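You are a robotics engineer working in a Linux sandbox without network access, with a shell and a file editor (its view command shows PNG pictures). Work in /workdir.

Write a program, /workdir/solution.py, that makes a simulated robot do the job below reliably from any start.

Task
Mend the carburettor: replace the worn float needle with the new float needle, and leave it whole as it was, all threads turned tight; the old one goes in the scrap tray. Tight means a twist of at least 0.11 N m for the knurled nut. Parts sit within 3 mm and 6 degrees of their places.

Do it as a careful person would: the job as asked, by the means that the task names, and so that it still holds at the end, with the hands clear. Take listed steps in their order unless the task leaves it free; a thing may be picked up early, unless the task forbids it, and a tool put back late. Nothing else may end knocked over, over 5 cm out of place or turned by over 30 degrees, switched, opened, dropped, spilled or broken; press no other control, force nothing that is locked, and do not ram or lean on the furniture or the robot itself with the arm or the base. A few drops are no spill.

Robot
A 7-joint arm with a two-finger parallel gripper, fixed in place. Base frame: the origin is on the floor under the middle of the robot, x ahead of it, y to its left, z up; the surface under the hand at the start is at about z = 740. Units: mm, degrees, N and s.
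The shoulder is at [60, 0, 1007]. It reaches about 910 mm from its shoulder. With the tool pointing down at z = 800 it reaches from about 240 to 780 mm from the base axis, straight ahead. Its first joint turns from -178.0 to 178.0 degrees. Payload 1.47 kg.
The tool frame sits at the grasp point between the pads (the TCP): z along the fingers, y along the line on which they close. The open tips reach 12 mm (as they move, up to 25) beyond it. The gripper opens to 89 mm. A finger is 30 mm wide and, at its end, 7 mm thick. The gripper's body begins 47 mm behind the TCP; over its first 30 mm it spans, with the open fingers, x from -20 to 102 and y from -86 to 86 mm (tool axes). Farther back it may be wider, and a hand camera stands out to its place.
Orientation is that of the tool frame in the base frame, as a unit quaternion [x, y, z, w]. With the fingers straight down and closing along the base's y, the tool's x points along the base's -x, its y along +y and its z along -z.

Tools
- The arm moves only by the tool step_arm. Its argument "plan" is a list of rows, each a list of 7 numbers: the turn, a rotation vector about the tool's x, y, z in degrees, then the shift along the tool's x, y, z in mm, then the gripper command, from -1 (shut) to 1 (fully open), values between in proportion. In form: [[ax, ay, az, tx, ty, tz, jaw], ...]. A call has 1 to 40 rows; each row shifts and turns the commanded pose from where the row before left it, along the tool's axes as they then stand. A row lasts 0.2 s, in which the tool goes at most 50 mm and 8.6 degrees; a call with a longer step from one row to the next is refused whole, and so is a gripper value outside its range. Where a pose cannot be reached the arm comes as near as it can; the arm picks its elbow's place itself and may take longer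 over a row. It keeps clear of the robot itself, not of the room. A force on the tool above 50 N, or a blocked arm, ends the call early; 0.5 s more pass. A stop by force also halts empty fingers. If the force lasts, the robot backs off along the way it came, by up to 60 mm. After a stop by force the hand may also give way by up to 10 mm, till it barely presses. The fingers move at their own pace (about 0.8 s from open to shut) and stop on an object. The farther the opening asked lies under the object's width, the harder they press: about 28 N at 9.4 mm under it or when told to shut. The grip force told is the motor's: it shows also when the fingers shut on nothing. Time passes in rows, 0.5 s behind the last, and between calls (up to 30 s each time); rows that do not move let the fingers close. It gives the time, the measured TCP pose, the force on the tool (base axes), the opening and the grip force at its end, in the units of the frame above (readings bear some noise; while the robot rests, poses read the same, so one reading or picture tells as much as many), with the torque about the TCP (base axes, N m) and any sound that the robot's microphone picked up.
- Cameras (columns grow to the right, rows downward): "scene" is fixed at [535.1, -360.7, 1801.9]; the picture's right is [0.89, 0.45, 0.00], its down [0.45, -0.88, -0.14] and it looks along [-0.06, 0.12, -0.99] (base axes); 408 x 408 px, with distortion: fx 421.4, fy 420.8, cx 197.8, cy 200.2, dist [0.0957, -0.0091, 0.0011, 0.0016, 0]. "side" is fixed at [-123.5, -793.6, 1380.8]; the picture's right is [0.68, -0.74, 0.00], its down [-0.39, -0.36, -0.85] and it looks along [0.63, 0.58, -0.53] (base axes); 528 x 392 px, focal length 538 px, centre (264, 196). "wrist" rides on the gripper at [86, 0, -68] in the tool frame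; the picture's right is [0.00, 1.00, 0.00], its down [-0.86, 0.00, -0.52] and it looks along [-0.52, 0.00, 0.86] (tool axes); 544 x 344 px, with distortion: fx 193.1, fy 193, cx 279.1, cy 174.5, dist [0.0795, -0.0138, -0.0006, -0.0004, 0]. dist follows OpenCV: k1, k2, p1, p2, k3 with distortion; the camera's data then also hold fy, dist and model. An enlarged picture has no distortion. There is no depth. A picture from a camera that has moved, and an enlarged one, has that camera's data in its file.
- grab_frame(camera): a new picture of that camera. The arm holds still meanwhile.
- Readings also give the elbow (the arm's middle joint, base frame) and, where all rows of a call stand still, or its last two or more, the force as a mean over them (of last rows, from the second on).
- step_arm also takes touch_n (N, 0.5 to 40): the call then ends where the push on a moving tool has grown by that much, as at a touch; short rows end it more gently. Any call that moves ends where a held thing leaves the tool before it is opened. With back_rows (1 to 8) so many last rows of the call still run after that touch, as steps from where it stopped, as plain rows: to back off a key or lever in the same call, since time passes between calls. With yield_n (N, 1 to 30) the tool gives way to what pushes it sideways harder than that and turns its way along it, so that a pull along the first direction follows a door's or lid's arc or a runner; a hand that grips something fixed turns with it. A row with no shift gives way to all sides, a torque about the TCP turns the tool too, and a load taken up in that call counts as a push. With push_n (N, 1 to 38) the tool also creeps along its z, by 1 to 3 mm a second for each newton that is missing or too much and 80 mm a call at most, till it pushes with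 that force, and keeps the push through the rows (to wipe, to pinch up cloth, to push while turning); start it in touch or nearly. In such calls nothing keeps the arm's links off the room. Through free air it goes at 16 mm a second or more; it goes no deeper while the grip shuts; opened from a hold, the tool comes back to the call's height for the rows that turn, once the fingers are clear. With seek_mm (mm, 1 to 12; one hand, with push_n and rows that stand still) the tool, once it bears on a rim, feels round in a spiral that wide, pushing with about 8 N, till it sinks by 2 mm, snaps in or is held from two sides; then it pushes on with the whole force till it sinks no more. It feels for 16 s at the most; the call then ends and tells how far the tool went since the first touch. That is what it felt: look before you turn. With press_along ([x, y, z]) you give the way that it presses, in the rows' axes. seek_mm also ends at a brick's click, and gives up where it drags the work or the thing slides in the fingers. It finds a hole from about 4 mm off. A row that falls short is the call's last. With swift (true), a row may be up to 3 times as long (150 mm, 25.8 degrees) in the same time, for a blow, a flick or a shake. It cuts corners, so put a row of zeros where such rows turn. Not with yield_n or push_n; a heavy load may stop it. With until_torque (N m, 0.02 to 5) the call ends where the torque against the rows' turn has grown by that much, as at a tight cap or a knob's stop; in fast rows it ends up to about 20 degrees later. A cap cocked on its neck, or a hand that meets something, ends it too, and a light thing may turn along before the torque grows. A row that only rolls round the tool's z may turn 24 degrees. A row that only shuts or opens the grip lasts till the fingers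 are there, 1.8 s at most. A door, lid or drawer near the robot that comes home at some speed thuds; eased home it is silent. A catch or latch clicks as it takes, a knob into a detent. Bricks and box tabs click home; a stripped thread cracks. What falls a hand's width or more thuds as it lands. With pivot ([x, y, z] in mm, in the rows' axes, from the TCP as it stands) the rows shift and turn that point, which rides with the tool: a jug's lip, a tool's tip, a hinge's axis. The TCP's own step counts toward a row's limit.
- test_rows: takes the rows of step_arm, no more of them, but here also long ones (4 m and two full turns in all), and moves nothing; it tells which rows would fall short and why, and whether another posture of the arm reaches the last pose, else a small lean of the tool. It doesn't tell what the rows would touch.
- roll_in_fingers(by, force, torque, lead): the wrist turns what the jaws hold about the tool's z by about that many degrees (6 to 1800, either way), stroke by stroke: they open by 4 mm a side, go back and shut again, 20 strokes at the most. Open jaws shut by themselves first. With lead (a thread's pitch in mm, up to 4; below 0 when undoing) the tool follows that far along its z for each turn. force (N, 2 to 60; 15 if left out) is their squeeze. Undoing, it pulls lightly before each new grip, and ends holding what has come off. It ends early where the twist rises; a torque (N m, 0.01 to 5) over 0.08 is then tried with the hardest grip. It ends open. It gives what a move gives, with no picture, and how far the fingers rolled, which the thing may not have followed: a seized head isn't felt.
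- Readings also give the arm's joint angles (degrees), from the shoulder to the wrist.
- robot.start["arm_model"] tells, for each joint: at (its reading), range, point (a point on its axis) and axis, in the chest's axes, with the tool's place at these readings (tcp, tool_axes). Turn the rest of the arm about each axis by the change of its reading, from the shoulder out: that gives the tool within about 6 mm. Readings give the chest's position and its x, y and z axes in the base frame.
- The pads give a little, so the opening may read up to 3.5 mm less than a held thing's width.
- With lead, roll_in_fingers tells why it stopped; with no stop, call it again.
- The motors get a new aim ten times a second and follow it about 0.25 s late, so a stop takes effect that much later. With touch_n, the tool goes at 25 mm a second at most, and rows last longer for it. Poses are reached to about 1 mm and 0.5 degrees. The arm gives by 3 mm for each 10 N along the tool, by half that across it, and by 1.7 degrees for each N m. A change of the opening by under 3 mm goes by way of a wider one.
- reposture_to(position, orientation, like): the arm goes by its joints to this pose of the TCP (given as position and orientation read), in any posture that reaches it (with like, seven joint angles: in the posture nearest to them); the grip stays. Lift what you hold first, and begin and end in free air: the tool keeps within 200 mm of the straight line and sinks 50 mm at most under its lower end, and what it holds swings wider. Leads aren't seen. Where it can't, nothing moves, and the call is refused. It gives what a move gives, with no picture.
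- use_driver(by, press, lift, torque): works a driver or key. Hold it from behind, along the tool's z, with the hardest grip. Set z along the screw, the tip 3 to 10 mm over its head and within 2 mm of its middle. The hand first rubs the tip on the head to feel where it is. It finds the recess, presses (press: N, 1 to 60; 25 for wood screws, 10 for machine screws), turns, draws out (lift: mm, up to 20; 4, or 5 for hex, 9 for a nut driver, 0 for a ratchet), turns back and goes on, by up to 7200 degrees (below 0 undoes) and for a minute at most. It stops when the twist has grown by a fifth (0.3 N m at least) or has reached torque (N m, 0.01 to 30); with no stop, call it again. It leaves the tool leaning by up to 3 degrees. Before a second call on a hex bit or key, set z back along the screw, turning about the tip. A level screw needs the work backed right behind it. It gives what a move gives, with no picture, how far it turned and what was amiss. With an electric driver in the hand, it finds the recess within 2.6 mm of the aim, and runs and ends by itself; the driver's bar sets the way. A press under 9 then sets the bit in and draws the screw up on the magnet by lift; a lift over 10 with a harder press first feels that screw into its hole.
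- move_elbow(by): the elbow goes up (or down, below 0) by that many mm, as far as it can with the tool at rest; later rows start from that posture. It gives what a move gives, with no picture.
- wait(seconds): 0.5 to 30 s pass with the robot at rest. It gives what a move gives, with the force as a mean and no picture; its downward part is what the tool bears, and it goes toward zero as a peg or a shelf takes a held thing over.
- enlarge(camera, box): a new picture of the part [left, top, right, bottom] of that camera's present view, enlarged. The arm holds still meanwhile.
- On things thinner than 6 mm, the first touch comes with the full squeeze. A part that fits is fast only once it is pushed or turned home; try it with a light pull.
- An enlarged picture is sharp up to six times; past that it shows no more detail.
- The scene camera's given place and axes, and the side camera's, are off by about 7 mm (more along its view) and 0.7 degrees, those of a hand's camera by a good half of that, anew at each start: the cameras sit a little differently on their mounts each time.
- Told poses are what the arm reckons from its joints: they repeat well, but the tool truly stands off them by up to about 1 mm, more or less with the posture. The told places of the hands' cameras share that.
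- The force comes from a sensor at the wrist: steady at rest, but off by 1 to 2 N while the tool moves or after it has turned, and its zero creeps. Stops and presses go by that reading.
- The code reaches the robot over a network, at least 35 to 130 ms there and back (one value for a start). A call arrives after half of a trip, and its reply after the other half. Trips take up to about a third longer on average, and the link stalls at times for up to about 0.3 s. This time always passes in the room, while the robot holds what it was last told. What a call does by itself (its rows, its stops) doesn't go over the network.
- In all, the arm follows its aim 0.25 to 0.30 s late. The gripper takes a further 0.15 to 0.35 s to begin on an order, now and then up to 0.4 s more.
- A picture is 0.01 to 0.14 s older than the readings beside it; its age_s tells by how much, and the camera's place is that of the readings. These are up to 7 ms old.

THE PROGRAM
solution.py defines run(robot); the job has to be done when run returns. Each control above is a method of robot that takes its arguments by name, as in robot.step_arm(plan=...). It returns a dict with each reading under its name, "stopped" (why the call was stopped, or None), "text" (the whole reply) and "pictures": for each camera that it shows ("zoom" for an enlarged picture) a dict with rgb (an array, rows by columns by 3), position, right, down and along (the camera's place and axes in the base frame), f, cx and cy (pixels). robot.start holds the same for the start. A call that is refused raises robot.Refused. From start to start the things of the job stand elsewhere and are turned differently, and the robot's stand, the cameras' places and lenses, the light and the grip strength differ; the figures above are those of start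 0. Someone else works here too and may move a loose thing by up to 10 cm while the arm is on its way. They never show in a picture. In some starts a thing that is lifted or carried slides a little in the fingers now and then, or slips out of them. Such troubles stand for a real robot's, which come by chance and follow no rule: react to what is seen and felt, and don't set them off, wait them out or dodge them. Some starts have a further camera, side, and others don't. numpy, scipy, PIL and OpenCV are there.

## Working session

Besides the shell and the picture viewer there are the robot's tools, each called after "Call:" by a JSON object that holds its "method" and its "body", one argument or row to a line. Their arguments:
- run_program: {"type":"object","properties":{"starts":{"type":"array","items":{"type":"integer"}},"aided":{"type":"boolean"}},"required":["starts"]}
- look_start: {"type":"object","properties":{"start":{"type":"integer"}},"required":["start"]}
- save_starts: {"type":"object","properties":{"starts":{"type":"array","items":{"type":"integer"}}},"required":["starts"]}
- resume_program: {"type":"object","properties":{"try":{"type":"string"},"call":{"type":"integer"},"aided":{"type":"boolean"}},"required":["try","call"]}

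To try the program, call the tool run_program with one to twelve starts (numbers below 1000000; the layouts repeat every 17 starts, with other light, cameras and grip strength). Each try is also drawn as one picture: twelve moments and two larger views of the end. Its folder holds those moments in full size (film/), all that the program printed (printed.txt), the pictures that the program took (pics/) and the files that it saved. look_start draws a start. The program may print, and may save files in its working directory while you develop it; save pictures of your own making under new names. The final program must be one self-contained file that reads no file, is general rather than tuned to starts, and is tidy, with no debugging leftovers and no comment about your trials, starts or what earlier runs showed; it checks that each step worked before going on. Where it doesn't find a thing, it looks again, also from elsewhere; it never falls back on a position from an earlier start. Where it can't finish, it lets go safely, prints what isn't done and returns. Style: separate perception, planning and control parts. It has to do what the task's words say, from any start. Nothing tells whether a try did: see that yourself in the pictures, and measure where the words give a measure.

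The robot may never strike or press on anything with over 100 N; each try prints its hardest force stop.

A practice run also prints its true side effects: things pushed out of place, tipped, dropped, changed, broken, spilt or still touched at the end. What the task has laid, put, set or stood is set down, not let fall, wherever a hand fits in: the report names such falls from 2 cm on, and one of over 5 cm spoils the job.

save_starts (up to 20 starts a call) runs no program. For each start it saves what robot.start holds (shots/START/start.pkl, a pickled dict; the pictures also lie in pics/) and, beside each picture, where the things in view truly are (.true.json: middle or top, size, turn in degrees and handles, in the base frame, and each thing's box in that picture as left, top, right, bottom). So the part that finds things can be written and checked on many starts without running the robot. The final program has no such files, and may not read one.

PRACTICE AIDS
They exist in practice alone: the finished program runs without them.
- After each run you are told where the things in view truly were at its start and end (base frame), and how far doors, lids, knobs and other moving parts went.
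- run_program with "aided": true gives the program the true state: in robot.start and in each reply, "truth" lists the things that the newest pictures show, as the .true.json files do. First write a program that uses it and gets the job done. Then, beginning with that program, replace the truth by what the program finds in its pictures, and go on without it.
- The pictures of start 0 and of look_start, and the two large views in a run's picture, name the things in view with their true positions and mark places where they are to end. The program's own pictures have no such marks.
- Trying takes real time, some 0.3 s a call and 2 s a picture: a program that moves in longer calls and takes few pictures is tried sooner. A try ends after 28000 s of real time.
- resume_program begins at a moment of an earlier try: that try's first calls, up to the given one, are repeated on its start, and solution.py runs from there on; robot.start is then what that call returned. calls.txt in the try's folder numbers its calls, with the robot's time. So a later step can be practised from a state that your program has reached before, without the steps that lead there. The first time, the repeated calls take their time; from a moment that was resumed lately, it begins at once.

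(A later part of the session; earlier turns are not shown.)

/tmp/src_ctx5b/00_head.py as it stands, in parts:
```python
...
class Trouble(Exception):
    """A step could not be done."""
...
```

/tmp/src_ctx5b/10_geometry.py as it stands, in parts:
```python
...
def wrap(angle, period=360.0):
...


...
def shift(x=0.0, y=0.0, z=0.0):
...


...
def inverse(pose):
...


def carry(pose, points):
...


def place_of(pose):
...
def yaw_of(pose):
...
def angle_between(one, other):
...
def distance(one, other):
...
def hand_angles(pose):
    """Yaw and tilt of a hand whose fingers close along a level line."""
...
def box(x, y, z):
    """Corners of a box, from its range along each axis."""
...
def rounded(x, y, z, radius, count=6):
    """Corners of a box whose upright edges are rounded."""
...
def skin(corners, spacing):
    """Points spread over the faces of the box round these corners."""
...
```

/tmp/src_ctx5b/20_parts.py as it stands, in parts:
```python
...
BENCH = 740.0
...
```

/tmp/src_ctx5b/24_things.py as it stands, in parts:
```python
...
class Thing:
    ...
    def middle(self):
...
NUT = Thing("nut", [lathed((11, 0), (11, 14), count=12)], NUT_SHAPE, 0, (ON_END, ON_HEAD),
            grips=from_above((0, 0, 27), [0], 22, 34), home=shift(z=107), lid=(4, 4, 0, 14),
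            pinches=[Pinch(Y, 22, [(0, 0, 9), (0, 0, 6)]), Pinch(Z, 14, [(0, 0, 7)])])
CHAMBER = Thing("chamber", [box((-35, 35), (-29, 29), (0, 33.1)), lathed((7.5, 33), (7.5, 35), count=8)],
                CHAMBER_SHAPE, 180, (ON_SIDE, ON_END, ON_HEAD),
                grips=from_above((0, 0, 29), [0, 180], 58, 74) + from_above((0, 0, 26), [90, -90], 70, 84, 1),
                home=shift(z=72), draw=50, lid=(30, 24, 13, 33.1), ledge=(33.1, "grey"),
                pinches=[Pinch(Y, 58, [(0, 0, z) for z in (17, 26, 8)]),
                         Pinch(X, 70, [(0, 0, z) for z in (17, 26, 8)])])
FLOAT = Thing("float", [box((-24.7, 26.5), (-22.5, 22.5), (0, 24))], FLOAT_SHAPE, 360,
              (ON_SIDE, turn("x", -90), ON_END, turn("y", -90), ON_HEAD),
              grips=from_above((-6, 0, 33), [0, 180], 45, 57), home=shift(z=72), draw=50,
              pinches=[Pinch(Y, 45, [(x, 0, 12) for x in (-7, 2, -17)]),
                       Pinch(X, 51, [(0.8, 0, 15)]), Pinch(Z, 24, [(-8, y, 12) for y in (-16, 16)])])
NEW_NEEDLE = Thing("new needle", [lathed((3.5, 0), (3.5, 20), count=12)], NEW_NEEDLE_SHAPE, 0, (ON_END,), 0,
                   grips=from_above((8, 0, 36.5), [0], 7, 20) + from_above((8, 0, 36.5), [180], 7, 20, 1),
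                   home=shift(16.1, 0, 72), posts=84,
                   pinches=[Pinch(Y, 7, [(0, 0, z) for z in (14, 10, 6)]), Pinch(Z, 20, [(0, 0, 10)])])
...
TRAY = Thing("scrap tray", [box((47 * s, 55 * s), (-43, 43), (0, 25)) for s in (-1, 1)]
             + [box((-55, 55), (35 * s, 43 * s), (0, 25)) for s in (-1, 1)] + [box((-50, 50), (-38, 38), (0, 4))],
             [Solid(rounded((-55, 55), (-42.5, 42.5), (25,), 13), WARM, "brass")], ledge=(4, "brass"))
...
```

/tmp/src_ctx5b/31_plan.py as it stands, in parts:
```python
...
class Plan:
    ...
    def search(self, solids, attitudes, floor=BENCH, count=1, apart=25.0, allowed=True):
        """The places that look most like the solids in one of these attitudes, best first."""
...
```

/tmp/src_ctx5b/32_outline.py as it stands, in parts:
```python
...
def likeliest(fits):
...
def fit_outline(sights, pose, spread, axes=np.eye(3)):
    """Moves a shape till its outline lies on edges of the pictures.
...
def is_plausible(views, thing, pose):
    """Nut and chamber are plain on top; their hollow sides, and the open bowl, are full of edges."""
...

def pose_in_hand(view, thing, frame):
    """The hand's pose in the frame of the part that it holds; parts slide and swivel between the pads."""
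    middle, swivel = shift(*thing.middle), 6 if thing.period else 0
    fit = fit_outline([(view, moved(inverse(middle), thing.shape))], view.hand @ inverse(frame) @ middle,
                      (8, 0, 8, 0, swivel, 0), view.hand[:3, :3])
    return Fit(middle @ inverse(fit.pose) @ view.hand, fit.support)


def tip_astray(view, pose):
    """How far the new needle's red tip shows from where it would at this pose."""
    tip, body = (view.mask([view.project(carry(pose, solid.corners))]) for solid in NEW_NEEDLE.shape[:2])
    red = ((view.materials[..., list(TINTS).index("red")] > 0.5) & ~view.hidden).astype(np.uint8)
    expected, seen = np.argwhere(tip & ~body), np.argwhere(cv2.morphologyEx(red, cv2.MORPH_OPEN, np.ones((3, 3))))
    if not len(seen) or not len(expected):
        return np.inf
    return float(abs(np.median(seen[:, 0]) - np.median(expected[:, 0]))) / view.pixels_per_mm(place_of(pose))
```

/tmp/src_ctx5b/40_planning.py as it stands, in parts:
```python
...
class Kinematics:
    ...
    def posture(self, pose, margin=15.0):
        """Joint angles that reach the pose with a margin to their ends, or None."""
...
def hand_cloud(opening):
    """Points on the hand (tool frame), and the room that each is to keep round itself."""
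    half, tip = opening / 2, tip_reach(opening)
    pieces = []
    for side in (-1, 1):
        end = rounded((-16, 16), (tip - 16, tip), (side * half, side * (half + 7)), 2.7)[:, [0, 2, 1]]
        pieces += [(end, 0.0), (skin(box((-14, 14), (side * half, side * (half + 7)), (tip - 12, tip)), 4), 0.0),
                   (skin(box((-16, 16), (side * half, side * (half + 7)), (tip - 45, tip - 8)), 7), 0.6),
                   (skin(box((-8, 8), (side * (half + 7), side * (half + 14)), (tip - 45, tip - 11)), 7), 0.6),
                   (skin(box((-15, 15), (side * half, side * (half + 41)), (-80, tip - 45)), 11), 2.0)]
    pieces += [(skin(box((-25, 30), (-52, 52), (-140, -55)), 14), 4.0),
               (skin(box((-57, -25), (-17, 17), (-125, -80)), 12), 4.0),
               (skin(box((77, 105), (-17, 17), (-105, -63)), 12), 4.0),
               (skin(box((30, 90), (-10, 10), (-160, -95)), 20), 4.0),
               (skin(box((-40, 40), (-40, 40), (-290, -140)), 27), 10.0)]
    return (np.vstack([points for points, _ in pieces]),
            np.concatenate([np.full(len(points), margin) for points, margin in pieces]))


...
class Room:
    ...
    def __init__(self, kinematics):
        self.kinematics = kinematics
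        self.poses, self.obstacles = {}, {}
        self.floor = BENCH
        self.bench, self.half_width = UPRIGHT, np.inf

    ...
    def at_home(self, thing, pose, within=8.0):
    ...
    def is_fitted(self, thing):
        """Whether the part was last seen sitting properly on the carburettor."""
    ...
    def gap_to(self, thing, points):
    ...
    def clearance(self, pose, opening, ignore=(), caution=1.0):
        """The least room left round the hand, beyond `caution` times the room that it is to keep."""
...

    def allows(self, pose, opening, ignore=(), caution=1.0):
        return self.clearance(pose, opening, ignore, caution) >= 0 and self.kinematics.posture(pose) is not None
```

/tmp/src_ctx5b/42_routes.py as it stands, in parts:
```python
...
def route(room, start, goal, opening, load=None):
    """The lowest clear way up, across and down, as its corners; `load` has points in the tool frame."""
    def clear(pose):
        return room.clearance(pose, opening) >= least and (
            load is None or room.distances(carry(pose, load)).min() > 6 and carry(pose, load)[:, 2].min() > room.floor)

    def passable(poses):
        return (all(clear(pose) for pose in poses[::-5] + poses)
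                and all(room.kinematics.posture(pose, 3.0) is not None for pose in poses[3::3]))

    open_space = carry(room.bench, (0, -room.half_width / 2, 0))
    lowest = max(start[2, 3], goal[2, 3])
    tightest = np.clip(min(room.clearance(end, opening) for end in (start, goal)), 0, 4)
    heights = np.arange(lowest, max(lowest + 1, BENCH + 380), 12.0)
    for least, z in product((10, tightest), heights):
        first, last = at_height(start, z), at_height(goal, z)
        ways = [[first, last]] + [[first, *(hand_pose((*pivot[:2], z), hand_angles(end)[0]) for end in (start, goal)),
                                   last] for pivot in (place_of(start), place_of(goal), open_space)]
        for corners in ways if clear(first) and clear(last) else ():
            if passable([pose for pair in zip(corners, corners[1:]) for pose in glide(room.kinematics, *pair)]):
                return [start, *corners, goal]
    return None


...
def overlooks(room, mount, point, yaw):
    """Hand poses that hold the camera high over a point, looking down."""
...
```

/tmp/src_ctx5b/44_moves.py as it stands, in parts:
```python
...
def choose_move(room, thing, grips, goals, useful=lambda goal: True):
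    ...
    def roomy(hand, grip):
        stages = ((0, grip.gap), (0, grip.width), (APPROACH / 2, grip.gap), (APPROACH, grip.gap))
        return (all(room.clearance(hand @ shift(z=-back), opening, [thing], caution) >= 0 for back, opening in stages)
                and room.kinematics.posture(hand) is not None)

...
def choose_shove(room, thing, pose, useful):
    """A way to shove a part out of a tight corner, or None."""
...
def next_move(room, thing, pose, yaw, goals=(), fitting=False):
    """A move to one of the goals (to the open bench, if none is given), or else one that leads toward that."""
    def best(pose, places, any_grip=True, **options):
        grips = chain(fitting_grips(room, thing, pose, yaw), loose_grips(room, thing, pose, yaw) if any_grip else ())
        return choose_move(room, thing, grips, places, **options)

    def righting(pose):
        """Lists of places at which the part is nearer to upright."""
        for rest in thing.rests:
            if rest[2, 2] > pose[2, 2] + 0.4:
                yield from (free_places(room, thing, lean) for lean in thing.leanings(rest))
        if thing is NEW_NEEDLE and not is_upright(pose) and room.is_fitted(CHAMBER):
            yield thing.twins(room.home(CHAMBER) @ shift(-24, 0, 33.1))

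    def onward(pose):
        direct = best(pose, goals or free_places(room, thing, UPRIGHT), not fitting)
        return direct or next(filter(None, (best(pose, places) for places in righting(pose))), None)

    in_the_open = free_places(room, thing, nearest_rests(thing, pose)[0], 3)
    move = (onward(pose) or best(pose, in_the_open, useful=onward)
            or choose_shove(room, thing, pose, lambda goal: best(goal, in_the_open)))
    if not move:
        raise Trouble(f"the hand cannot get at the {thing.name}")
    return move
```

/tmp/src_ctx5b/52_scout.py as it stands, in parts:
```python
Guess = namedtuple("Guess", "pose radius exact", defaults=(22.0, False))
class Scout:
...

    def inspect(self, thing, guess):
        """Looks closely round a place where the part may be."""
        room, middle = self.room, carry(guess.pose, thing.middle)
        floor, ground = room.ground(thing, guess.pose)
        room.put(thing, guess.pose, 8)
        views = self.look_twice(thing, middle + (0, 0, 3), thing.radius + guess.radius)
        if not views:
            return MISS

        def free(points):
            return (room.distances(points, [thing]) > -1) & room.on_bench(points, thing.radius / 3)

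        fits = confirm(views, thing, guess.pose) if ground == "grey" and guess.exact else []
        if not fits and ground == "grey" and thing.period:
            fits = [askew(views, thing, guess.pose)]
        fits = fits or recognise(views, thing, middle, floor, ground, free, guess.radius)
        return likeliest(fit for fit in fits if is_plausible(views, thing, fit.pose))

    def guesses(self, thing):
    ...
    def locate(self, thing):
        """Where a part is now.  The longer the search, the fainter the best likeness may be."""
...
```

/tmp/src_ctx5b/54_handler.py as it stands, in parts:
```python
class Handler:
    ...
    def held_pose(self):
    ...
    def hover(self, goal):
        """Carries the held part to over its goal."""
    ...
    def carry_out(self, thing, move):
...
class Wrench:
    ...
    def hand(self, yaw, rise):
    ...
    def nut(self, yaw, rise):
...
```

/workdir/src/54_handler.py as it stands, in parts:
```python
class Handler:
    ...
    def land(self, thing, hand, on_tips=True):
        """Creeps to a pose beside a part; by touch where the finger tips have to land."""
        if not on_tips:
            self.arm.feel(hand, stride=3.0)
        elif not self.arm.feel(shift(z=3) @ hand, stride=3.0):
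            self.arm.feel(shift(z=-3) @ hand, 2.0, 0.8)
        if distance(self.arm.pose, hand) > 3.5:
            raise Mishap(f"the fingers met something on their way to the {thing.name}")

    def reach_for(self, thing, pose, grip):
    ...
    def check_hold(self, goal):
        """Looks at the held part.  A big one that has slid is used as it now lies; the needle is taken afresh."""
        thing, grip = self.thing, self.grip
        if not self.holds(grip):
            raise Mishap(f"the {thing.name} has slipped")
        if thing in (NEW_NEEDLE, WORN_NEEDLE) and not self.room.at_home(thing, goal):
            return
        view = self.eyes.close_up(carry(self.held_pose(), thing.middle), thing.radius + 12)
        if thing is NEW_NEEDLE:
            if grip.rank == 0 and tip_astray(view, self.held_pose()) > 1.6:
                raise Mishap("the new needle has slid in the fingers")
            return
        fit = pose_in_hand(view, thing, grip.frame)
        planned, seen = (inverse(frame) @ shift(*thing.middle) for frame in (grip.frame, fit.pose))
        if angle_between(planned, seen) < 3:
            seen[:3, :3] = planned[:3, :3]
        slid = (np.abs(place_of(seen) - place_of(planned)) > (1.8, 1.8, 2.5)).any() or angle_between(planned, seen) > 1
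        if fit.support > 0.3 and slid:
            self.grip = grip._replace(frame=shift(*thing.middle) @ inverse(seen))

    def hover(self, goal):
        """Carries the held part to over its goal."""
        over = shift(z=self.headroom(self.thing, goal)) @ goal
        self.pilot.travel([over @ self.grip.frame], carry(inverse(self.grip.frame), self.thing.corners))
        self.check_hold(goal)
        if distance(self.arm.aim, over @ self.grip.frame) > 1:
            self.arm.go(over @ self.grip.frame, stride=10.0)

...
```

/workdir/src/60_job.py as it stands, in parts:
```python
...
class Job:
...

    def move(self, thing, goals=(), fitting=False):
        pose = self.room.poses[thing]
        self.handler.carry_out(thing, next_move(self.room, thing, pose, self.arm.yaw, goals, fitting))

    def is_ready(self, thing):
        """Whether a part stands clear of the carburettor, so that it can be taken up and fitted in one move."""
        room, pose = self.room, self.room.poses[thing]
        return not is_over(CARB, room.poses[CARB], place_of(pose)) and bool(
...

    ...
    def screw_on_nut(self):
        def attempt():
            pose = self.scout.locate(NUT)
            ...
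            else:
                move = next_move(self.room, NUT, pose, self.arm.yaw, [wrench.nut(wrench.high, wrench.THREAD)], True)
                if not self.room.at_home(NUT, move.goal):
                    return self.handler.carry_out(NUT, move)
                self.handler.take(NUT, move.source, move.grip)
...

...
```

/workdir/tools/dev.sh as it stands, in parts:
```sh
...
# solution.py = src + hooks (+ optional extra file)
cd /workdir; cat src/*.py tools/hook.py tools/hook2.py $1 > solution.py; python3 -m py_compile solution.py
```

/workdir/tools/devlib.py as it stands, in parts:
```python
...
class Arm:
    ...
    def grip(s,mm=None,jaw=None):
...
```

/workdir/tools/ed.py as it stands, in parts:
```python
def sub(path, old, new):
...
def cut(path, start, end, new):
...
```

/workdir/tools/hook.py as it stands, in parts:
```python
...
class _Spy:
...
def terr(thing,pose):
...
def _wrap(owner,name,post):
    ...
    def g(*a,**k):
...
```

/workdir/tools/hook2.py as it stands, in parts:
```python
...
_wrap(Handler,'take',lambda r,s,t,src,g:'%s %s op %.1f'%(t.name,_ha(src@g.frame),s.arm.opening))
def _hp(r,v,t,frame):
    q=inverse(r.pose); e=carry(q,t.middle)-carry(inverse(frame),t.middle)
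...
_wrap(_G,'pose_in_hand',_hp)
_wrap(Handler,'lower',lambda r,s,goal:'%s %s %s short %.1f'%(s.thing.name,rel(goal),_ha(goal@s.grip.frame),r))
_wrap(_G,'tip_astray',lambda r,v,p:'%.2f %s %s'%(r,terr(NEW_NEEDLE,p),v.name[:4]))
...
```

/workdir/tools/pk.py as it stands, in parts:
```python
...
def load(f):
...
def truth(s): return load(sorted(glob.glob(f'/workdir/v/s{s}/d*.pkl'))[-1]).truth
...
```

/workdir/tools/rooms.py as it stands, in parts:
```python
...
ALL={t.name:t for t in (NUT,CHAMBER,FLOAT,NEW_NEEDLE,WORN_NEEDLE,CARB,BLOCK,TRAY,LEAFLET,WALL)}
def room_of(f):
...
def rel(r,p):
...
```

View /workdir/v/a.png

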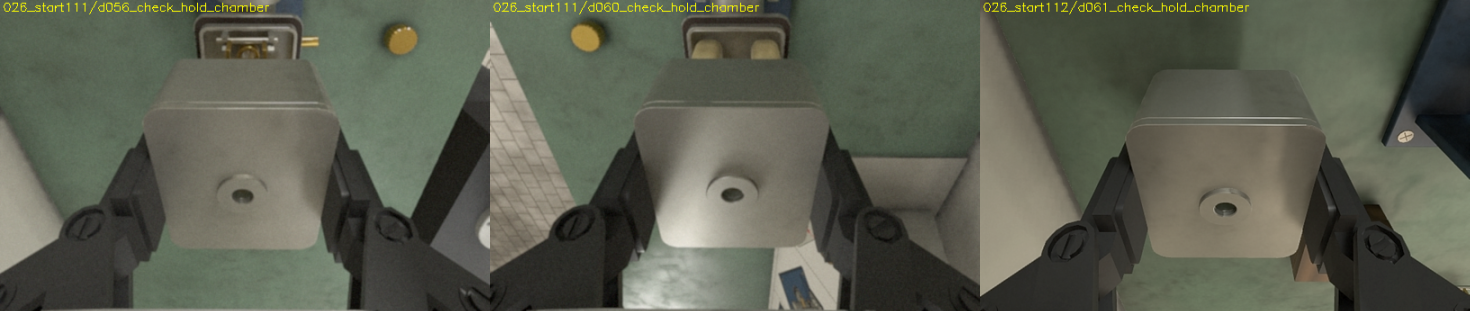

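```bash
cd /workdir && python3 - <<'E'
import sys; sys.path.insert(0,'tools')
from ed import *
# in-hand pose: slides only
cut('src/32_outline.py','def pose_in_hand(','def tip_astray(','''def slide_in_hand(view, thing, pose):
    """How far a held part has slid between the pads from where it should be, in the tool's axes."""
    fit = fit_outline([(view, thing.shape)], pose, (8, 0, 8, 0, 0, 0), view.hand[:3, :3])
    return (place_of(fit.pose) - place_of(pose)) @ view.hand[:3, :3] * (fit.support > 0.3)


''')
cut('src/54_handler.py','''        fit = pose_in_hand(view, thing, grip.frame)''','''    def hover(''','''        slide = slide_in_hand(view, thing, self.held_pose())
        if (np.abs(slide) > (1.8, 1.8, 2.5)).any():
            self.grip = grip._replace(frame=grip.frame @ shift(*-slide))

''')
cut('tools/hook2.py','def _hp(',"_wrap(Handler,'lower'",'''_wrap(_G,'slide_in_hand',lambda r,v,t,p:'%s %.2f shift %s %s %s'%(t.name,_last[0].support,r,terr(t,_last[0].pose),v.name[:4]))
''')
# hand model
cut('src/40_planning.py','''    pieces = []
    for side''','''    return (np.vstack(''','''    knuckle = (54 + 0.8 * half, -38 - 0.62 * half)
    link = np.vstack([np.linspace((half + 19, tip - 46), knuckle, 7), np.linspace(knuckle, (50, -110), 7),
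                      [np.subtract(knuckle, (0, 12))]])
    finger = [(rounded((-16, 16), (tip - 16, tip), (half, half + 7), 2.7)[:, [0, 2, 1]], 0.0),
              (skin(box((-14, 14), (half, half + 7), (tip - 12, tip)), 4), 0.0),
              (skin(box((-16, 16), (half, half + 7), (tip - 45, tip - 8)), 7), 0.6),
              (skin(box((-8, 8), (half + 7, half + 14), (tip - 45, tip - 10)), 7), 0.6),
              (skin(box((-15, 15), (half, half + 19), (-55, tip - 43)), 11), 2.0),
              (np.array([(x, y, z) for x in (-8, 8) for y, z in link]), 2.0)]
    pieces = [(points * (1, side, 1), margin) for points, margin in finger for side in (-1, 1)]
    pieces += [(skin(box((-23, 30), (-52, 52), (-140, -50)), 14), 4.0),
               (skin(box((-57, -25), (-17, 17), (-125, -80)), 12), 4.0),
               (skin(box((77, 107), (-17, 17), (-105, -63)), 12), 4.0),
               (skin(box((30, 90), (-10, 10), (-160, -95)), 20), 4.0),
               (skin(box((-40, 40), (-40, 40), (-290, -140)), 27), 10.0)]
''')
sub('src/42_routes.py','np.clip(min(room.clearance(end, opening) for end in (start, goal)), 0, 4)','np.clip(min(room.clearance(end, opening) for end in (start, goal)), 0, 5) - 1.5')
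# grips that were blocked
sub('src/40_planning.py','''        self.floor = BENCH
        self.bench,''','''        self.bumps = []
        self.floor = BENCH
        self.bench,''')
sub('src/40_planning.py','''    def allows(self''','''    def is_barred(self, pose):
        """Whether the hand has more than once met something unseen on its way to this pose."""
        return sum(distance(pose, bump) < 6 and angle_between(pose, bump) < 15 for bump in self.bumps) > 1

    def allows(self''')
sub('src/44_moves.py','''                and room.kinematics.posture(hand) is not None)''','''                and room.kinematics.posture(hand) is not None and not room.is_barred(hand))''')
sub('src/54_handler.py','''        if distance(self.arm.pose, hand) > 3.5:
''','''        if distance(self.arm.pose, hand) > 3.5:
            self.room.bumps.append(hand)
''')
# clearing a neighbour away
cut('src/44_moves.py','''    move = (onward(pose) or''',None,'''    return (onward(pose) or best(pose, in_the_open, useful=onward)
            or choose_shove(room, thing, pose, lambda goal: best(goal, in_the_open)))


''')
sub('src/44_moves.py','''"""A move to one of the goals (to the open bench, if none is given), or else one that leads toward that."""''','''"""A move to one of the goals (to the open bench, if none is given), one that leads toward that, or None."""''')
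cut('src/60_job.py','''    def move(self''','''    def is_ready''','''    def plan(self, thing, goals=(), fitting=False):
        """The part to move next, and its move: the given part, or a loose one that keeps the hand from it."""
        room, pose = self.room, self.room.poses[thing]
        move = next_move(room, thing, pose, self.arm.yaw, goals, fitting)
        if move:
            return thing, move
        gaps = {other: room.gap_to(other, carry(pose, thing.middle)) for other in (CHAMBER, FLOAT, NUT, NEW_NEEDLE)
                if other is not thing and other in room.poses and not room.is_fitted(other)}
        for other in sorted((other for other in gaps if gaps[other] < 70), key=gaps.get):
            move = next_move(room, other, self.scout.locate(other), self.arm.yaw)
            if move:
                return other, move
        raise Trouble(f"the hand cannot get at the {thing.name}")

    def move(self, thing, goals=(), fitting=False):
        self.handler.carry_out(*self.plan(thing, goals, fitting))

''')
sub('src/60_job.py','''                move = next_move(self.room, NUT, pose, self.arm.yaw, [wrench.nut(wrench.high, wrench.THREAD)], True)
                if not self.room.at_home(NUT, move.goal):
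                    return self.handler.carry_out(NUT, move)''','''                thing, move = self.plan(NUT, [wrench.nut(wrench.high, wrench.THREAD)], True)
                if not self.room.at_home(NUT, move.goal):
                    return self.handler.carry_out(thing, move)''')
# look again at a part found at the edge of the pictures
sub('src/52_scout.py','''        return likeliest(fit for fit in fits if is_plausible(views, thing, fit.pose))
''','''        fit = likeliest(fit for fit in fits if is_plausible(views, thing, fit.pose))
        off_centre = fit.support > 0.35 and np.linalg.norm(carry(fit.pose, thing.middle)[:2] - middle[:2]) > 35
        return self.inspect(thing, Guess(fit.pose), False) if off_centre and follow else fit
''')
sub('src/52_scout.py','''    def inspect(self, thing, guess):
        """Looks closely round a place where the part may be."""''','''    def inspect(self, thing, guess, follow=True):
        """Looks closely round a place where the part may be; and again, if it shows at the edge of the pictures."""''')
E
cat > /tmp/t5.py <<'E'
import sys; sys.path.insert(0,'/workdir/tools')
from rooms import *
import re
TN={'chamber':'float chamber','float':'twin float','nut':'knurled nut'}
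rows={}
for run in sorted(glob.glob('/workdir/runs/02[346]_*')):
    for l in open(run+'/said.txt'):
        m=re.search(r'pose_in_hand (chamber|float|nut) ([\d.]+) shift \[(.*?)\] rot (\S+) .*(d\d+)$',l)
        if m and '024_start16' not in run:
            v=load(glob.glob(run+'/'+m.group(5)+'*')[0]); tr=v.truth[TN[m.group(1)]]; t=ALL[m.group(1)]
            if abs(hand_angles(v.hand)[1])<1 and tr['at']==v.call and tr['tilt']<5:
                gs=t.grips[:2]
                ps=[v.hand@inverse(g.frame) for g in gs]
                if t is FLOAT: p=min(ps,key=lambda p:abs(wrap(yaw_of(p)-tr['yaw'])))
                else: p=ps[0]
                s=slide_in_hand(v,t,p); true=(tr['centre']-carry(p,t.middle))@v.hand[:3,:3]
                rows.setdefault(t.name,[]).append(np.r_[s,s-true])
for k,a in rows.items():
    a=np.array(a); print(k,len(a),'slide med',np.median(a[:,:3],0),'mad',np.median(abs(a[:,:3]-np.median(a[:,:3],0)),0),'err mean',a[:,3:].mean(0),'sd',a[:,3:].std(0),'max',abs(a[:,3:]).max(0)); print(a[(abs(a[:,0])>1.8)|(abs(a[:,2])>2.5)][:,[0,2,3,5]].round(1).tolist())
f=sorted(glob.glob('/workdir/runs/026_start116/*.pkl'))[-1]; r,v=room_of(f)
m=next_move(r,NEW_NEEDLE,r.poses[NEW_NEEDLE],90); print(type(m).__name__,rel(r,m.goal),m.grip.gap,hand_angles(m.source@m.grip.frame))
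f=sorted(glob.glob('/workdir/runs/026_start114/*.pkl'))[-1]; r,v=room_of(f)
m=next_move(r,CHAMBER,r.poses[CHAMBER],90); print(type(m).__name__,rel(r,m.goal),m.grip.gap,hand_angles(m.source@m.grip.frame))
f=sorted(glob.glob('/workdir/runs/026_start117/*.pkl'))[-1]; r,v=room_of(f); mount=inverse(v.hand)@v.pose
print([route(r,v.hand,g,v.opening) is not None for g in overlooks(r,mount,place_of(r.poses[TRAY]),0)])
E
python3 /tmp/t5.py
```

```text
nut 45 slide med [ 0.28 -0.    0.02] mad [0.32 0.   0.44] err mean [ 0.24  0.   -0.24] sd [0.62 0.46 0.62] max [1.72 1.27 1.93]
[[-0.2, 3.7, -0.8, 0.1], [-0.7, -5.9, -0.8, 0.2]]
chamber 52 slide med [-0.24  0.    0.62] mad [0.36 0.   0.33] err mean [-0.08  0.15  0.36] sd [0.51 0.42 0.7 ] max [1.74 1.15 1.71]
[[-0.5, 6.8, -1.1, 0.6], [-0.4, 7.1, 0.0, -0.1], [-0.3, 4.7, -0.4, 0.6], [-0.2, 5.8, 0.3, 0.6], [-0.5, 6.1, -0.2, -0.1]]
float 45 slide med [-0.35 -0.    0.92] mad [0.6  0.   0.39] err mean [-0.31  0.    0.61] sd [0.53 0.47 0.7 ] max [1.3  1.12 2.02]
[[-0.7, 3.6, -0.9, 0.7], [-0.5, 10.4, -0.2, 0.3], [0.3, 5.0, 0.3, -0.4], [-0.4, 2.9, 0.4, 1.1]]
Move [  -7. -112.    4.] y45 up0.00 32 (120.00194132590667, 2.4171447028723775e-47)
Move [-317.   40.   34.] y15 up0.00 70 (13.31204835029439, -10.0)
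[False, False, False, False, False, False, False, False, False, False]
```

```bash
cd /workdir && cat src/42_routes.py && cat /tmp/t5.py && wc -l src/*.py
```

```text
# ---- Ways for the hand -------------------------------------------------------------------------------

def at_height(pose, z):
    return shift(z=z - pose[2, 3]) @ pose


def glide(kinematics, start, goal, stride=14.0, swing=6.0):
    """Poses from start to goal; the hand turns the way that keeps the wrist off its ends."""
    (yaw0, tilt0), (yaw1, tilt1) = hand_angles(start), hand_angles(goal)
    change, ends = wrap(yaw1 - yaw0), [kinematics.posture(pose, 0.0) for pose in (start, goal)]
    if ends[0] is not None and ends[1] is not None:
        expected = wrap(ends[1][0] - ends[0][0]) - (ends[1][6] - ends[0][6])
        change += 360 * round((expected - change) / 360)
    count = int(np.ceil(max(distance(start, goal) / stride, np.hypot(change, tilt1 - tilt0) / swing, 1)))
    return [hand_pose(place_of(start) + s * (place_of(goal) - place_of(start)),
                      yaw0 + s * change, tilt0 + s * (tilt1 - tilt0)) for s in np.linspace(0, 1, count + 1)]


def route(room, start, goal, opening, load=None):
    """The lowest clear way up, across and down, as its corners; `load` has points in the tool frame."""
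    def clear(pose):
        return room.clearance(pose, opening) >= least and (
            load is None or room.distances(carry(pose, load)).min() > 6 and carry(pose, load)[:, 2].min() > room.floor)

    def passable(poses):
        return (all(clear(pose) for pose in poses[::-5] + poses)
                and all(room.kinematics.posture(pose, 3.0) is not None for pose in poses[3::3]))

    open_space = carry(room.bench, (0, -room.half_width / 2, 0))
    lowest = max(start[2, 3], goal[2, 3])
    tightest = np.clip(min(room.clearance(end, opening) for end in (start, goal)), 0, 5) - 1.5
    heights = np.arange(lowest, max(lowest + 1, BENCH + 380), 12.0)
    for least, z in product((10, tightest), heights):
        first, last = at_height(start, z), at_height(goal, z)
        ways = [[first, last]] + [[first, *(hand_pose((*pivot[:2], z), hand_angles(end)[0]) for end in (start, goal)),
                                   last] for pivot in (place_of(start), place_of(goal), open_space)]
        for corners in ways if clear(first) and clear(last) else ():
            if passable([pose for pair in zip(corners, corners[1:]) for pose in glide(room.kinematics, *pair)]):
                return [start, *corners, goal]
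    return None


def vantages(room, mount, points, reach, yaw, opening, ignore=()):
    """Hand poses from which the camera sees the points from `reach` away or more, nearest to `yaw` first."""
    sight = (-np.sin(np.radians(20)), 0, np.cos(np.radians(20)))
    for tilt, farther in ((0, 0), (0, 55), (15, 55), (0, 130), (-15, 55), (20, 130)):
        for swing in sorted(range(-150, 181, 30), key=abs):
            hand = hand_pose((0, 0, 0), yaw + swing, tilt)
            eye = points.mean(0) - (reach + farther) * carry(hand, sight)
            hand = shift(*eye - place_of(hand @ mount)) @ hand
            if room.in_sight(eye, points, ignore).all() and room.allows(hand, opening, caution=2.5):
                yield hand


def overlooks(room, mount, point, yaw):
    """Hand poses that hold the camera high over a point, looking down."""
    for swing, (aside, tilt) in product((0, 90, -90, 180), ((0, 31), (-50, 38), (70, 20))):
        hand = hand_pose((0, 0, 0), yaw + swing, tilt)
        eye = carry(upright((*point[:2], BENCH), yaw + swing), (aside, 0, 430))
        hand = shift(*eye - place_of(hand @ mount)) @ hand
        if room.allows(hand, FULL_OPENING, caution=2.5):
            yield hand


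def turning_range(room, pose, opening, ignore):
    """The widest range of yaws, half a turn at most, through which the hand can roll at this place."""
    azimuth = bearing(place_of(pose) - SHOULDER)
    yaws = azimuth + np.arange(-145.0, 146.0, 5.0)
    for caution, needed in ((3.0, 150), (2.0, 90), (1.0, 30)):
        free = [room.allows(hand_pose(place_of(pose), yaw), opening, ignore, caution) for yaw in yaws]
        for steps in range(36, needed // 5 - 1, -1):
            firsts = [first for first in range(len(yaws) - steps) if all(free[first:first + steps + 1])]
            if firsts:
                return yaws[firsts[len(firsts) // 2]], yaws[firsts[len(firsts) // 2] + steps]
    raise Trouble("there is no room to turn the nut")


import sys; sys.path.insert(0,'/workdir/tools')
from rooms import *
import re
TN={'chamber':'float chamber','float':'twin float','nut':'knurled nut'}
rows={}
for run in sorted(glob.glob('/workdir/runs/02[346]_*')):
    for l in open(run+'/said.txt'):
        m=re.search(r'pose_in_hand (chamber|float|nut) ([\d.]+) shift \[(.*?)\] rot (\S+) .*(d\d+)$',l)
        if m and '024_start16' not in run:
            v=load(glob.glob(run+'/'+m.group(5)+'*')[0]); tr=v.truth[TN[m.group(1)]]; t=ALL[m.group(1)]
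            if abs(hand_angles(v.hand)[1])<1 and tr['at']==v.call and tr['tilt']<5:
                gs=t.grips[:2]
                ps=[v.hand@inverse(g.frame) for g in gs]
                if t is FLOAT: p=min(ps,key=lambda p:abs(wrap(yaw_of(p)-tr['yaw'])))
                else: p=ps[0]
                s=slide_in_hand(v,t,p); true=(tr['centre']-carry(p,t.middle))@v.hand[:3,:3]
                rows.setdefault(t.name,[]).append(np.r_[s,s-true])
for k,a in rows.items():
    a=np.array(a); print(k,len(a),'slide med',np.median(a[:,:3],0),'mad',np.median(abs(a[:,:3]-np.median(a[:,:3],0)),0),'err mean',a[:,3:].mean(0),'sd',a[:,3:].std(0),'max',abs(a[:,3:]).max(0)); print(a[(abs(a[:,0])>1.8)|(abs(a[:,2])>2.5)][:,[0,2,3,5]].round(1).tolist())
f=sorted(glob.glob('/workdir/runs/026_start116/*.pkl'))[-1]; r,v=room_of(f)
m=next_move(r,NEW_NEEDLE,r.poses[NEW_NEEDLE],90); print(type(m).__name__,rel(r,m.goal),m.grip.gap,hand_angles(m.source@m.grip.frame))
f=sorted(glob.glob('/workdir/runs/026_start114/*.pkl'))[-1]; r,v=room_of(f)
m=next_move(r,CHAMBER,r.poses[CHAMBER],90); print(type(m).__name__,rel(r,m.goal),m.grip.gap,hand_angles(m.source@m.grip.frame))
f=sorted(glob.glob('/workdir/runs/026_start117/*.pkl'))[-1]; r,v=room_of(f); mount=inverse(v.hand)@v.pose
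print([route(r,v.hand,g,v.opening) is not None for g in overlooks(r,mount,place_of(r.poses[TRAY]),0)])
   24 src/00_head.py
  117 src/10_geometry.py
   17 src/20_parts.py
   69 src/22_shapes.py
   96 src/24_things.py
  114 src/30_perception.py
  108 src/31_plan.py
  179 src/32_outline.py
  195 src/40_planning.py
   77 src/42_routes.py
  145 src/44_moves.py
  114 src/50_control.py
  187 src/52_scout.py
  230 src/54_handler.py
  161 src/60_job.py
 1833 total
```

```bash
cd /workdir && cat src/40_planning.py && cat tools/dev.sh && cat tools/rooms.py
```

```text
# ======================================================================================================
# Planning
# ======================================================================================================

TOUCHING = 0.8      # how far a planned pose may reach into a surface that is found by touch


class Kinematics:
    """The arm's postures with the elbow up."""

    def __init__(self, start):
        model = start["arm_model"]
        chest = rigid(np.array(start["chest axes"]).T, start["chest position"])
        self.readings = np.array(model["at"])
        self.limits = np.array(model["range"])
        self.points = carry(chest, model["point"])
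        self.axes = np.array(model["axis"]) @ chest[:3, :3].T
        self.axes /= np.linalg.norm(self.axes, axis=1, keepdims=True)
        self.tool = rigid(Rotation.from_quat(start["orientation"]).as_matrix(), start["position"])

    def forward(self, joints):
        """The tool's pose, and a point on each joint's axis and its direction."""
        turns = Rotation.from_rotvec(self.axes * (joints - self.readings)[:, None], degrees=True).as_matrix()
        rotation, offset, points, axes = np.eye(3), np.zeros(3), [], []
        for point, axis, step in zip(self.points, self.axes, turns):
            points.append(rotation @ point + offset)
            axes.append(rotation @ axis)
            rotation = rotation @ step
            offset = points[-1] - rotation @ point
        return rigid(rotation, offset) @ self.tool, np.array(points), np.array(axes)

    def posture(self, pose, margin=15.0):
        """Joint angles that reach the pose with a margin to their ends, or None."""
        azimuth = bearing(carry(pose, (0, 0, -200)) - SHOULDER)
        joints = np.array([azimuth, 10, 0, 90, 0, 80, wrap(azimuth - hand_angles(pose)[0])])
        free = [0, 1, 3, 4, 5, 6]
        for _ in range(30):
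            tool, points, axes = self.forward(joints)
            twist = Rotation.from_matrix(pose[:3, :3] @ tool[:3, :3].T).as_rotvec()
            error = np.r_[pose[:3, 3] - tool[:3, 3], 200 * twist]
            if np.linalg.norm(error) < 1:
                joints[6] = wrap(joints[6])
                room = np.minimum(joints - self.limits[:, 0], self.limits[:, 1] - joints)
                usable = min(room.min(), joints[3] - 12, joints[5] - 2) > margin
                return joints if usable else None
            jacobian = np.c_[np.cross(axes, tool[:3, 3] - points), 200 * axes][free].T
            step = np.linalg.solve(jacobian.T @ jacobian + 100 * np.eye(6), jacobian.T @ error)
            joints[free] += np.degrees(step) * min(1.0, 0.4 / np.abs(step).max())
        return None


@lru_cache(maxsize=None)
def hand_cloud(opening):
    """Points on the hand (tool frame), and the room that each is to keep round itself."""
    half, tip = opening / 2, tip_reach(opening)
    knuckle = (54 + 0.8 * half, -38 - 0.62 * half)
    link = np.vstack([np.linspace((half + 19, tip - 46), knuckle, 7), np.linspace(knuckle, (50, -110), 7),
                      [np.subtract(knuckle, (0, 12))]])
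    finger = [(rounded((-16, 16), (tip - 16, tip), (half, half + 7), 2.7)[:, [0, 2, 1]], 0.0),
              (skin(box((-14, 14), (half, half + 7), (tip - 12, tip)), 4), 0.0),
              (skin(box((-16, 16), (half, half + 7), (tip - 45, tip - 8)), 7), 0.6),
              (skin(box((-8, 8), (half + 7, half + 14), (tip - 45, tip - 10)), 7), 0.6),
              (skin(box((-15, 15), (half, half + 19), (-55, tip - 43)), 11), 2.0),
              (np.array([(x, y, z) for x in (-8, 8) for y, z in link]), 2.0)]
    pieces = [(points * (1, side, 1), margin) for points, margin in finger for side in (-1, 1)]
    pieces += [(skin(box((-23, 30), (-52, 52), (-140, -50)), 14), 4.0),
               (skin(box((-57, -25), (-17, 17), (-125, -80)), 12), 4.0),
               (skin(box((77, 107), (-17, 17), (-105, -63)), 12), 4.0),
               (skin(box((30, 90), (-10, 10), (-160, -95)), 20), 4.0),
               (skin(box((-40, 40), (-40, 40), (-290, -140)), 27), 10.0)]
    return (np.vstack([points for points, _ in pieces]),
            np.concatenate([np.full(len(points), margin) for points, margin in pieces]))


def underside(pose, opening):
    """The height of the hand's lowest point."""
    cloud, margins = hand_cloud(round(opening))
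    return float((cloud @ pose[2, :3] + pose[2, 3] - margins).min())


class Obstacle:
    """A convex solid, grown by a margin for what is unsure about its place; finger tips may touch its top."""

    def __init__(self, corners, margin):
        faces = np.unique(ConvexHull(corners).equations.round(4), axis=0)
        self.normals = faces[:, :3]
        self.offsets = faces[:, 3:] - np.where(faces[:, 2:3] > 0.99, -TOUCHING, margin)

    def heights(self, points):
        return self.normals @ np.atleast_2d(points).T + self.offsets

    def hides(self, eye, points):
        """Whether the line from the eye to each point passes through the solid."""
        near, far = self.heights(eye), self.heights(points)
        crossing = near / np.where(near == far, 1e-9, near - far)
        enter = np.where(near > 0, np.where(far > 0, 2.0, crossing), 0.0).max(0)
        leave = np.where((near <= 0) & (far > 0), crossing, 1.0).min(0)
        return enter < leave


def is_over(thing, pose, point, inset=0.0):
    """Whether the point lies over the upright thing."""
    offset = carry(inverse(pose), point) - thing.middle
    return bool((np.abs(offset[:2]) < np.ptp(thing.corners, axis=0)[:2] / 2 - inset).all())


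class Room:
    """What stands on and round the bench, and where that leaves room for the hand."""

    def __init__(self, kinematics):
        self.kinematics = kinematics
        self.poses, self.obstacles = {}, {}
        self.bumps = []
        self.floor = BENCH
        self.bench, self.half_width = UPRIGHT, np.inf

    def put(self, thing, pose, margin=1.0):
        self.poses[thing] = pose
        self.obstacles[thing] = [Obstacle(carry(pose, corners), margin) for corners in thing.bulk]

    def remove(self, thing):
        self.poses.pop(thing, None)
        self.obstacles.pop(thing, None)

    def home(self, thing):
        return self.poses[CARB] @ thing.home

    def at_home(self, thing, pose, within=8.0):
        return distance(pose, self.home(thing)) < within

    def seated(self, thing, pose):
        """The part's exact place on the carburettor, if a pose that was seen is close to it; else that pose."""
        seats = (seat for seat in thing.twins(self.home(thing), 360) if self.at_home(thing, pose, 2.5)
                 and (angle_between(seat, pose) < 4.5 if thing.period else is_upright(pose)))
        return next(seats, pose)

    def is_fitted(self, thing):
        """Whether the part was last seen sitting properly on the carburettor."""
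        return thing in self.poses and self.at_home(thing, self.poses[thing], 1e-6)

    def ground(self, thing, pose):
        """The height and the material of what a part at rest lies on."""
        middle, bottom = carry(pose, thing.middle), carry(pose, thing.corners)[:, 2].min()
        for _, height, material in sorted(self.ledges(thing, middle), key=lambda ledge: -ledge[1]):
            if bottom > height - 3:
                return height, material
        return self.floor, "bench"

    def ledges(self, thing, point=None):
        """The tops on which a part can lie, as poses, heights and materials; only those under a point, if given."""
        return [(pose, pose[2, 3] + other.ledge[0], other.ledge[1]) for other, pose in self.poses.items()
                if other.ledge and other is not thing and is_upright(pose)
                and (point is None or is_over(other, pose, point))]

    def solids(self, ignore):
        return [solid for thing, solids in self.obstacles.items() if thing not in ignore for solid in solids]

    def distances(self, points, ignore=()):
        flat, nearest = np.reshape(points, (-1, 3)), 500.0
        for solid in self.solids(ignore):
            nearest = np.minimum(nearest, solid.heights(flat).max(0))
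        return np.broadcast_to(nearest, len(flat)).reshape(np.shape(points)[:-1])

    def gap_to(self, thing, points):
        return self.distances(points, [other for other in self.poses if other is not thing])

    def in_sight(self, eye, points, ignore=()):
        flat = np.reshape(points, (-1, 3))
        hidden = np.zeros(len(flat), bool)
        for solid in self.solids(ignore):
            hidden |= solid.hides(eye, flat)
        return ~hidden.reshape(np.shape(points)[:-1])

    def on_bench(self, points, inset):
        """Whether the points lie over the stretch of the bench where the work is."""
        return (np.abs(carry(inverse(self.bench), points)[..., :2]) < (480, self.half_width - inset)).all(-1)

    def over_bench(self, pose, opening):
        return underside(pose, opening) > self.floor - TOUCHING

    def clearance(self, pose, opening, ignore=(), caution=1.0):
        """The least room left round the hand, beyond `caution` times the room that it is to keep."""
        if not self.over_bench(pose, opening):
            return -np.inf
        cloud, margins = hand_cloud(round(opening))
        return float((self.distances(carry(pose, cloud), ignore) - caution * margins).min())

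    def is_barred(self, pose):
        """Whether the hand has more than once met something unseen on its way to this pose."""
        return sum(distance(pose, bump) < 6 and angle_between(pose, bump) < 15 for bump in self.bumps) > 1

    def allows(self, pose, opening, ignore=(), caution=1.0):
        return self.clearance(pose, opening, ignore, caution) >= 0 and self.kinematics.posture(pose) is not None


#!/bin/bash
# solution.py = src + hooks (+ optional extra file)
cd /workdir; cat src/*.py tools/hook.py tools/hook2.py $1 > solution.py; python3 -m py_compile solution.py
from pk import *
import time
ALL={t.name:t for t in (NUT,CHAMBER,FLOAT,NEW_NEEDLE,WORN_NEEDLE,CARB,BLOCK,TRAY,LEAFLET,WALL)}
def room_of(f):
    v=load(f); s=int(f.split('_start')[1].split('/')[0])
    st=pickle.load(open(f'/workdir/shots/{s%17}/start.pkl','rb'))
    r=Room(Kinematics(st)); r.floor=v.floor
    for n,p in v.poses.items():
        if n in ALL: r.put(ALL[n],p,{'wall':10,'leaflet':6,'scrap tray':3,'needle block':3}.get(n,1))
    r.half_width=218; r.bench=v.poses['wall']@shift(y=-218)
    return r,v
def rel(r,p):
    q=inverse(r.poses[CARB])@p; return '%s y%.0f up%.2f'%(q[:3,3].round(0),yaw_of(q),q[2,2])
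```

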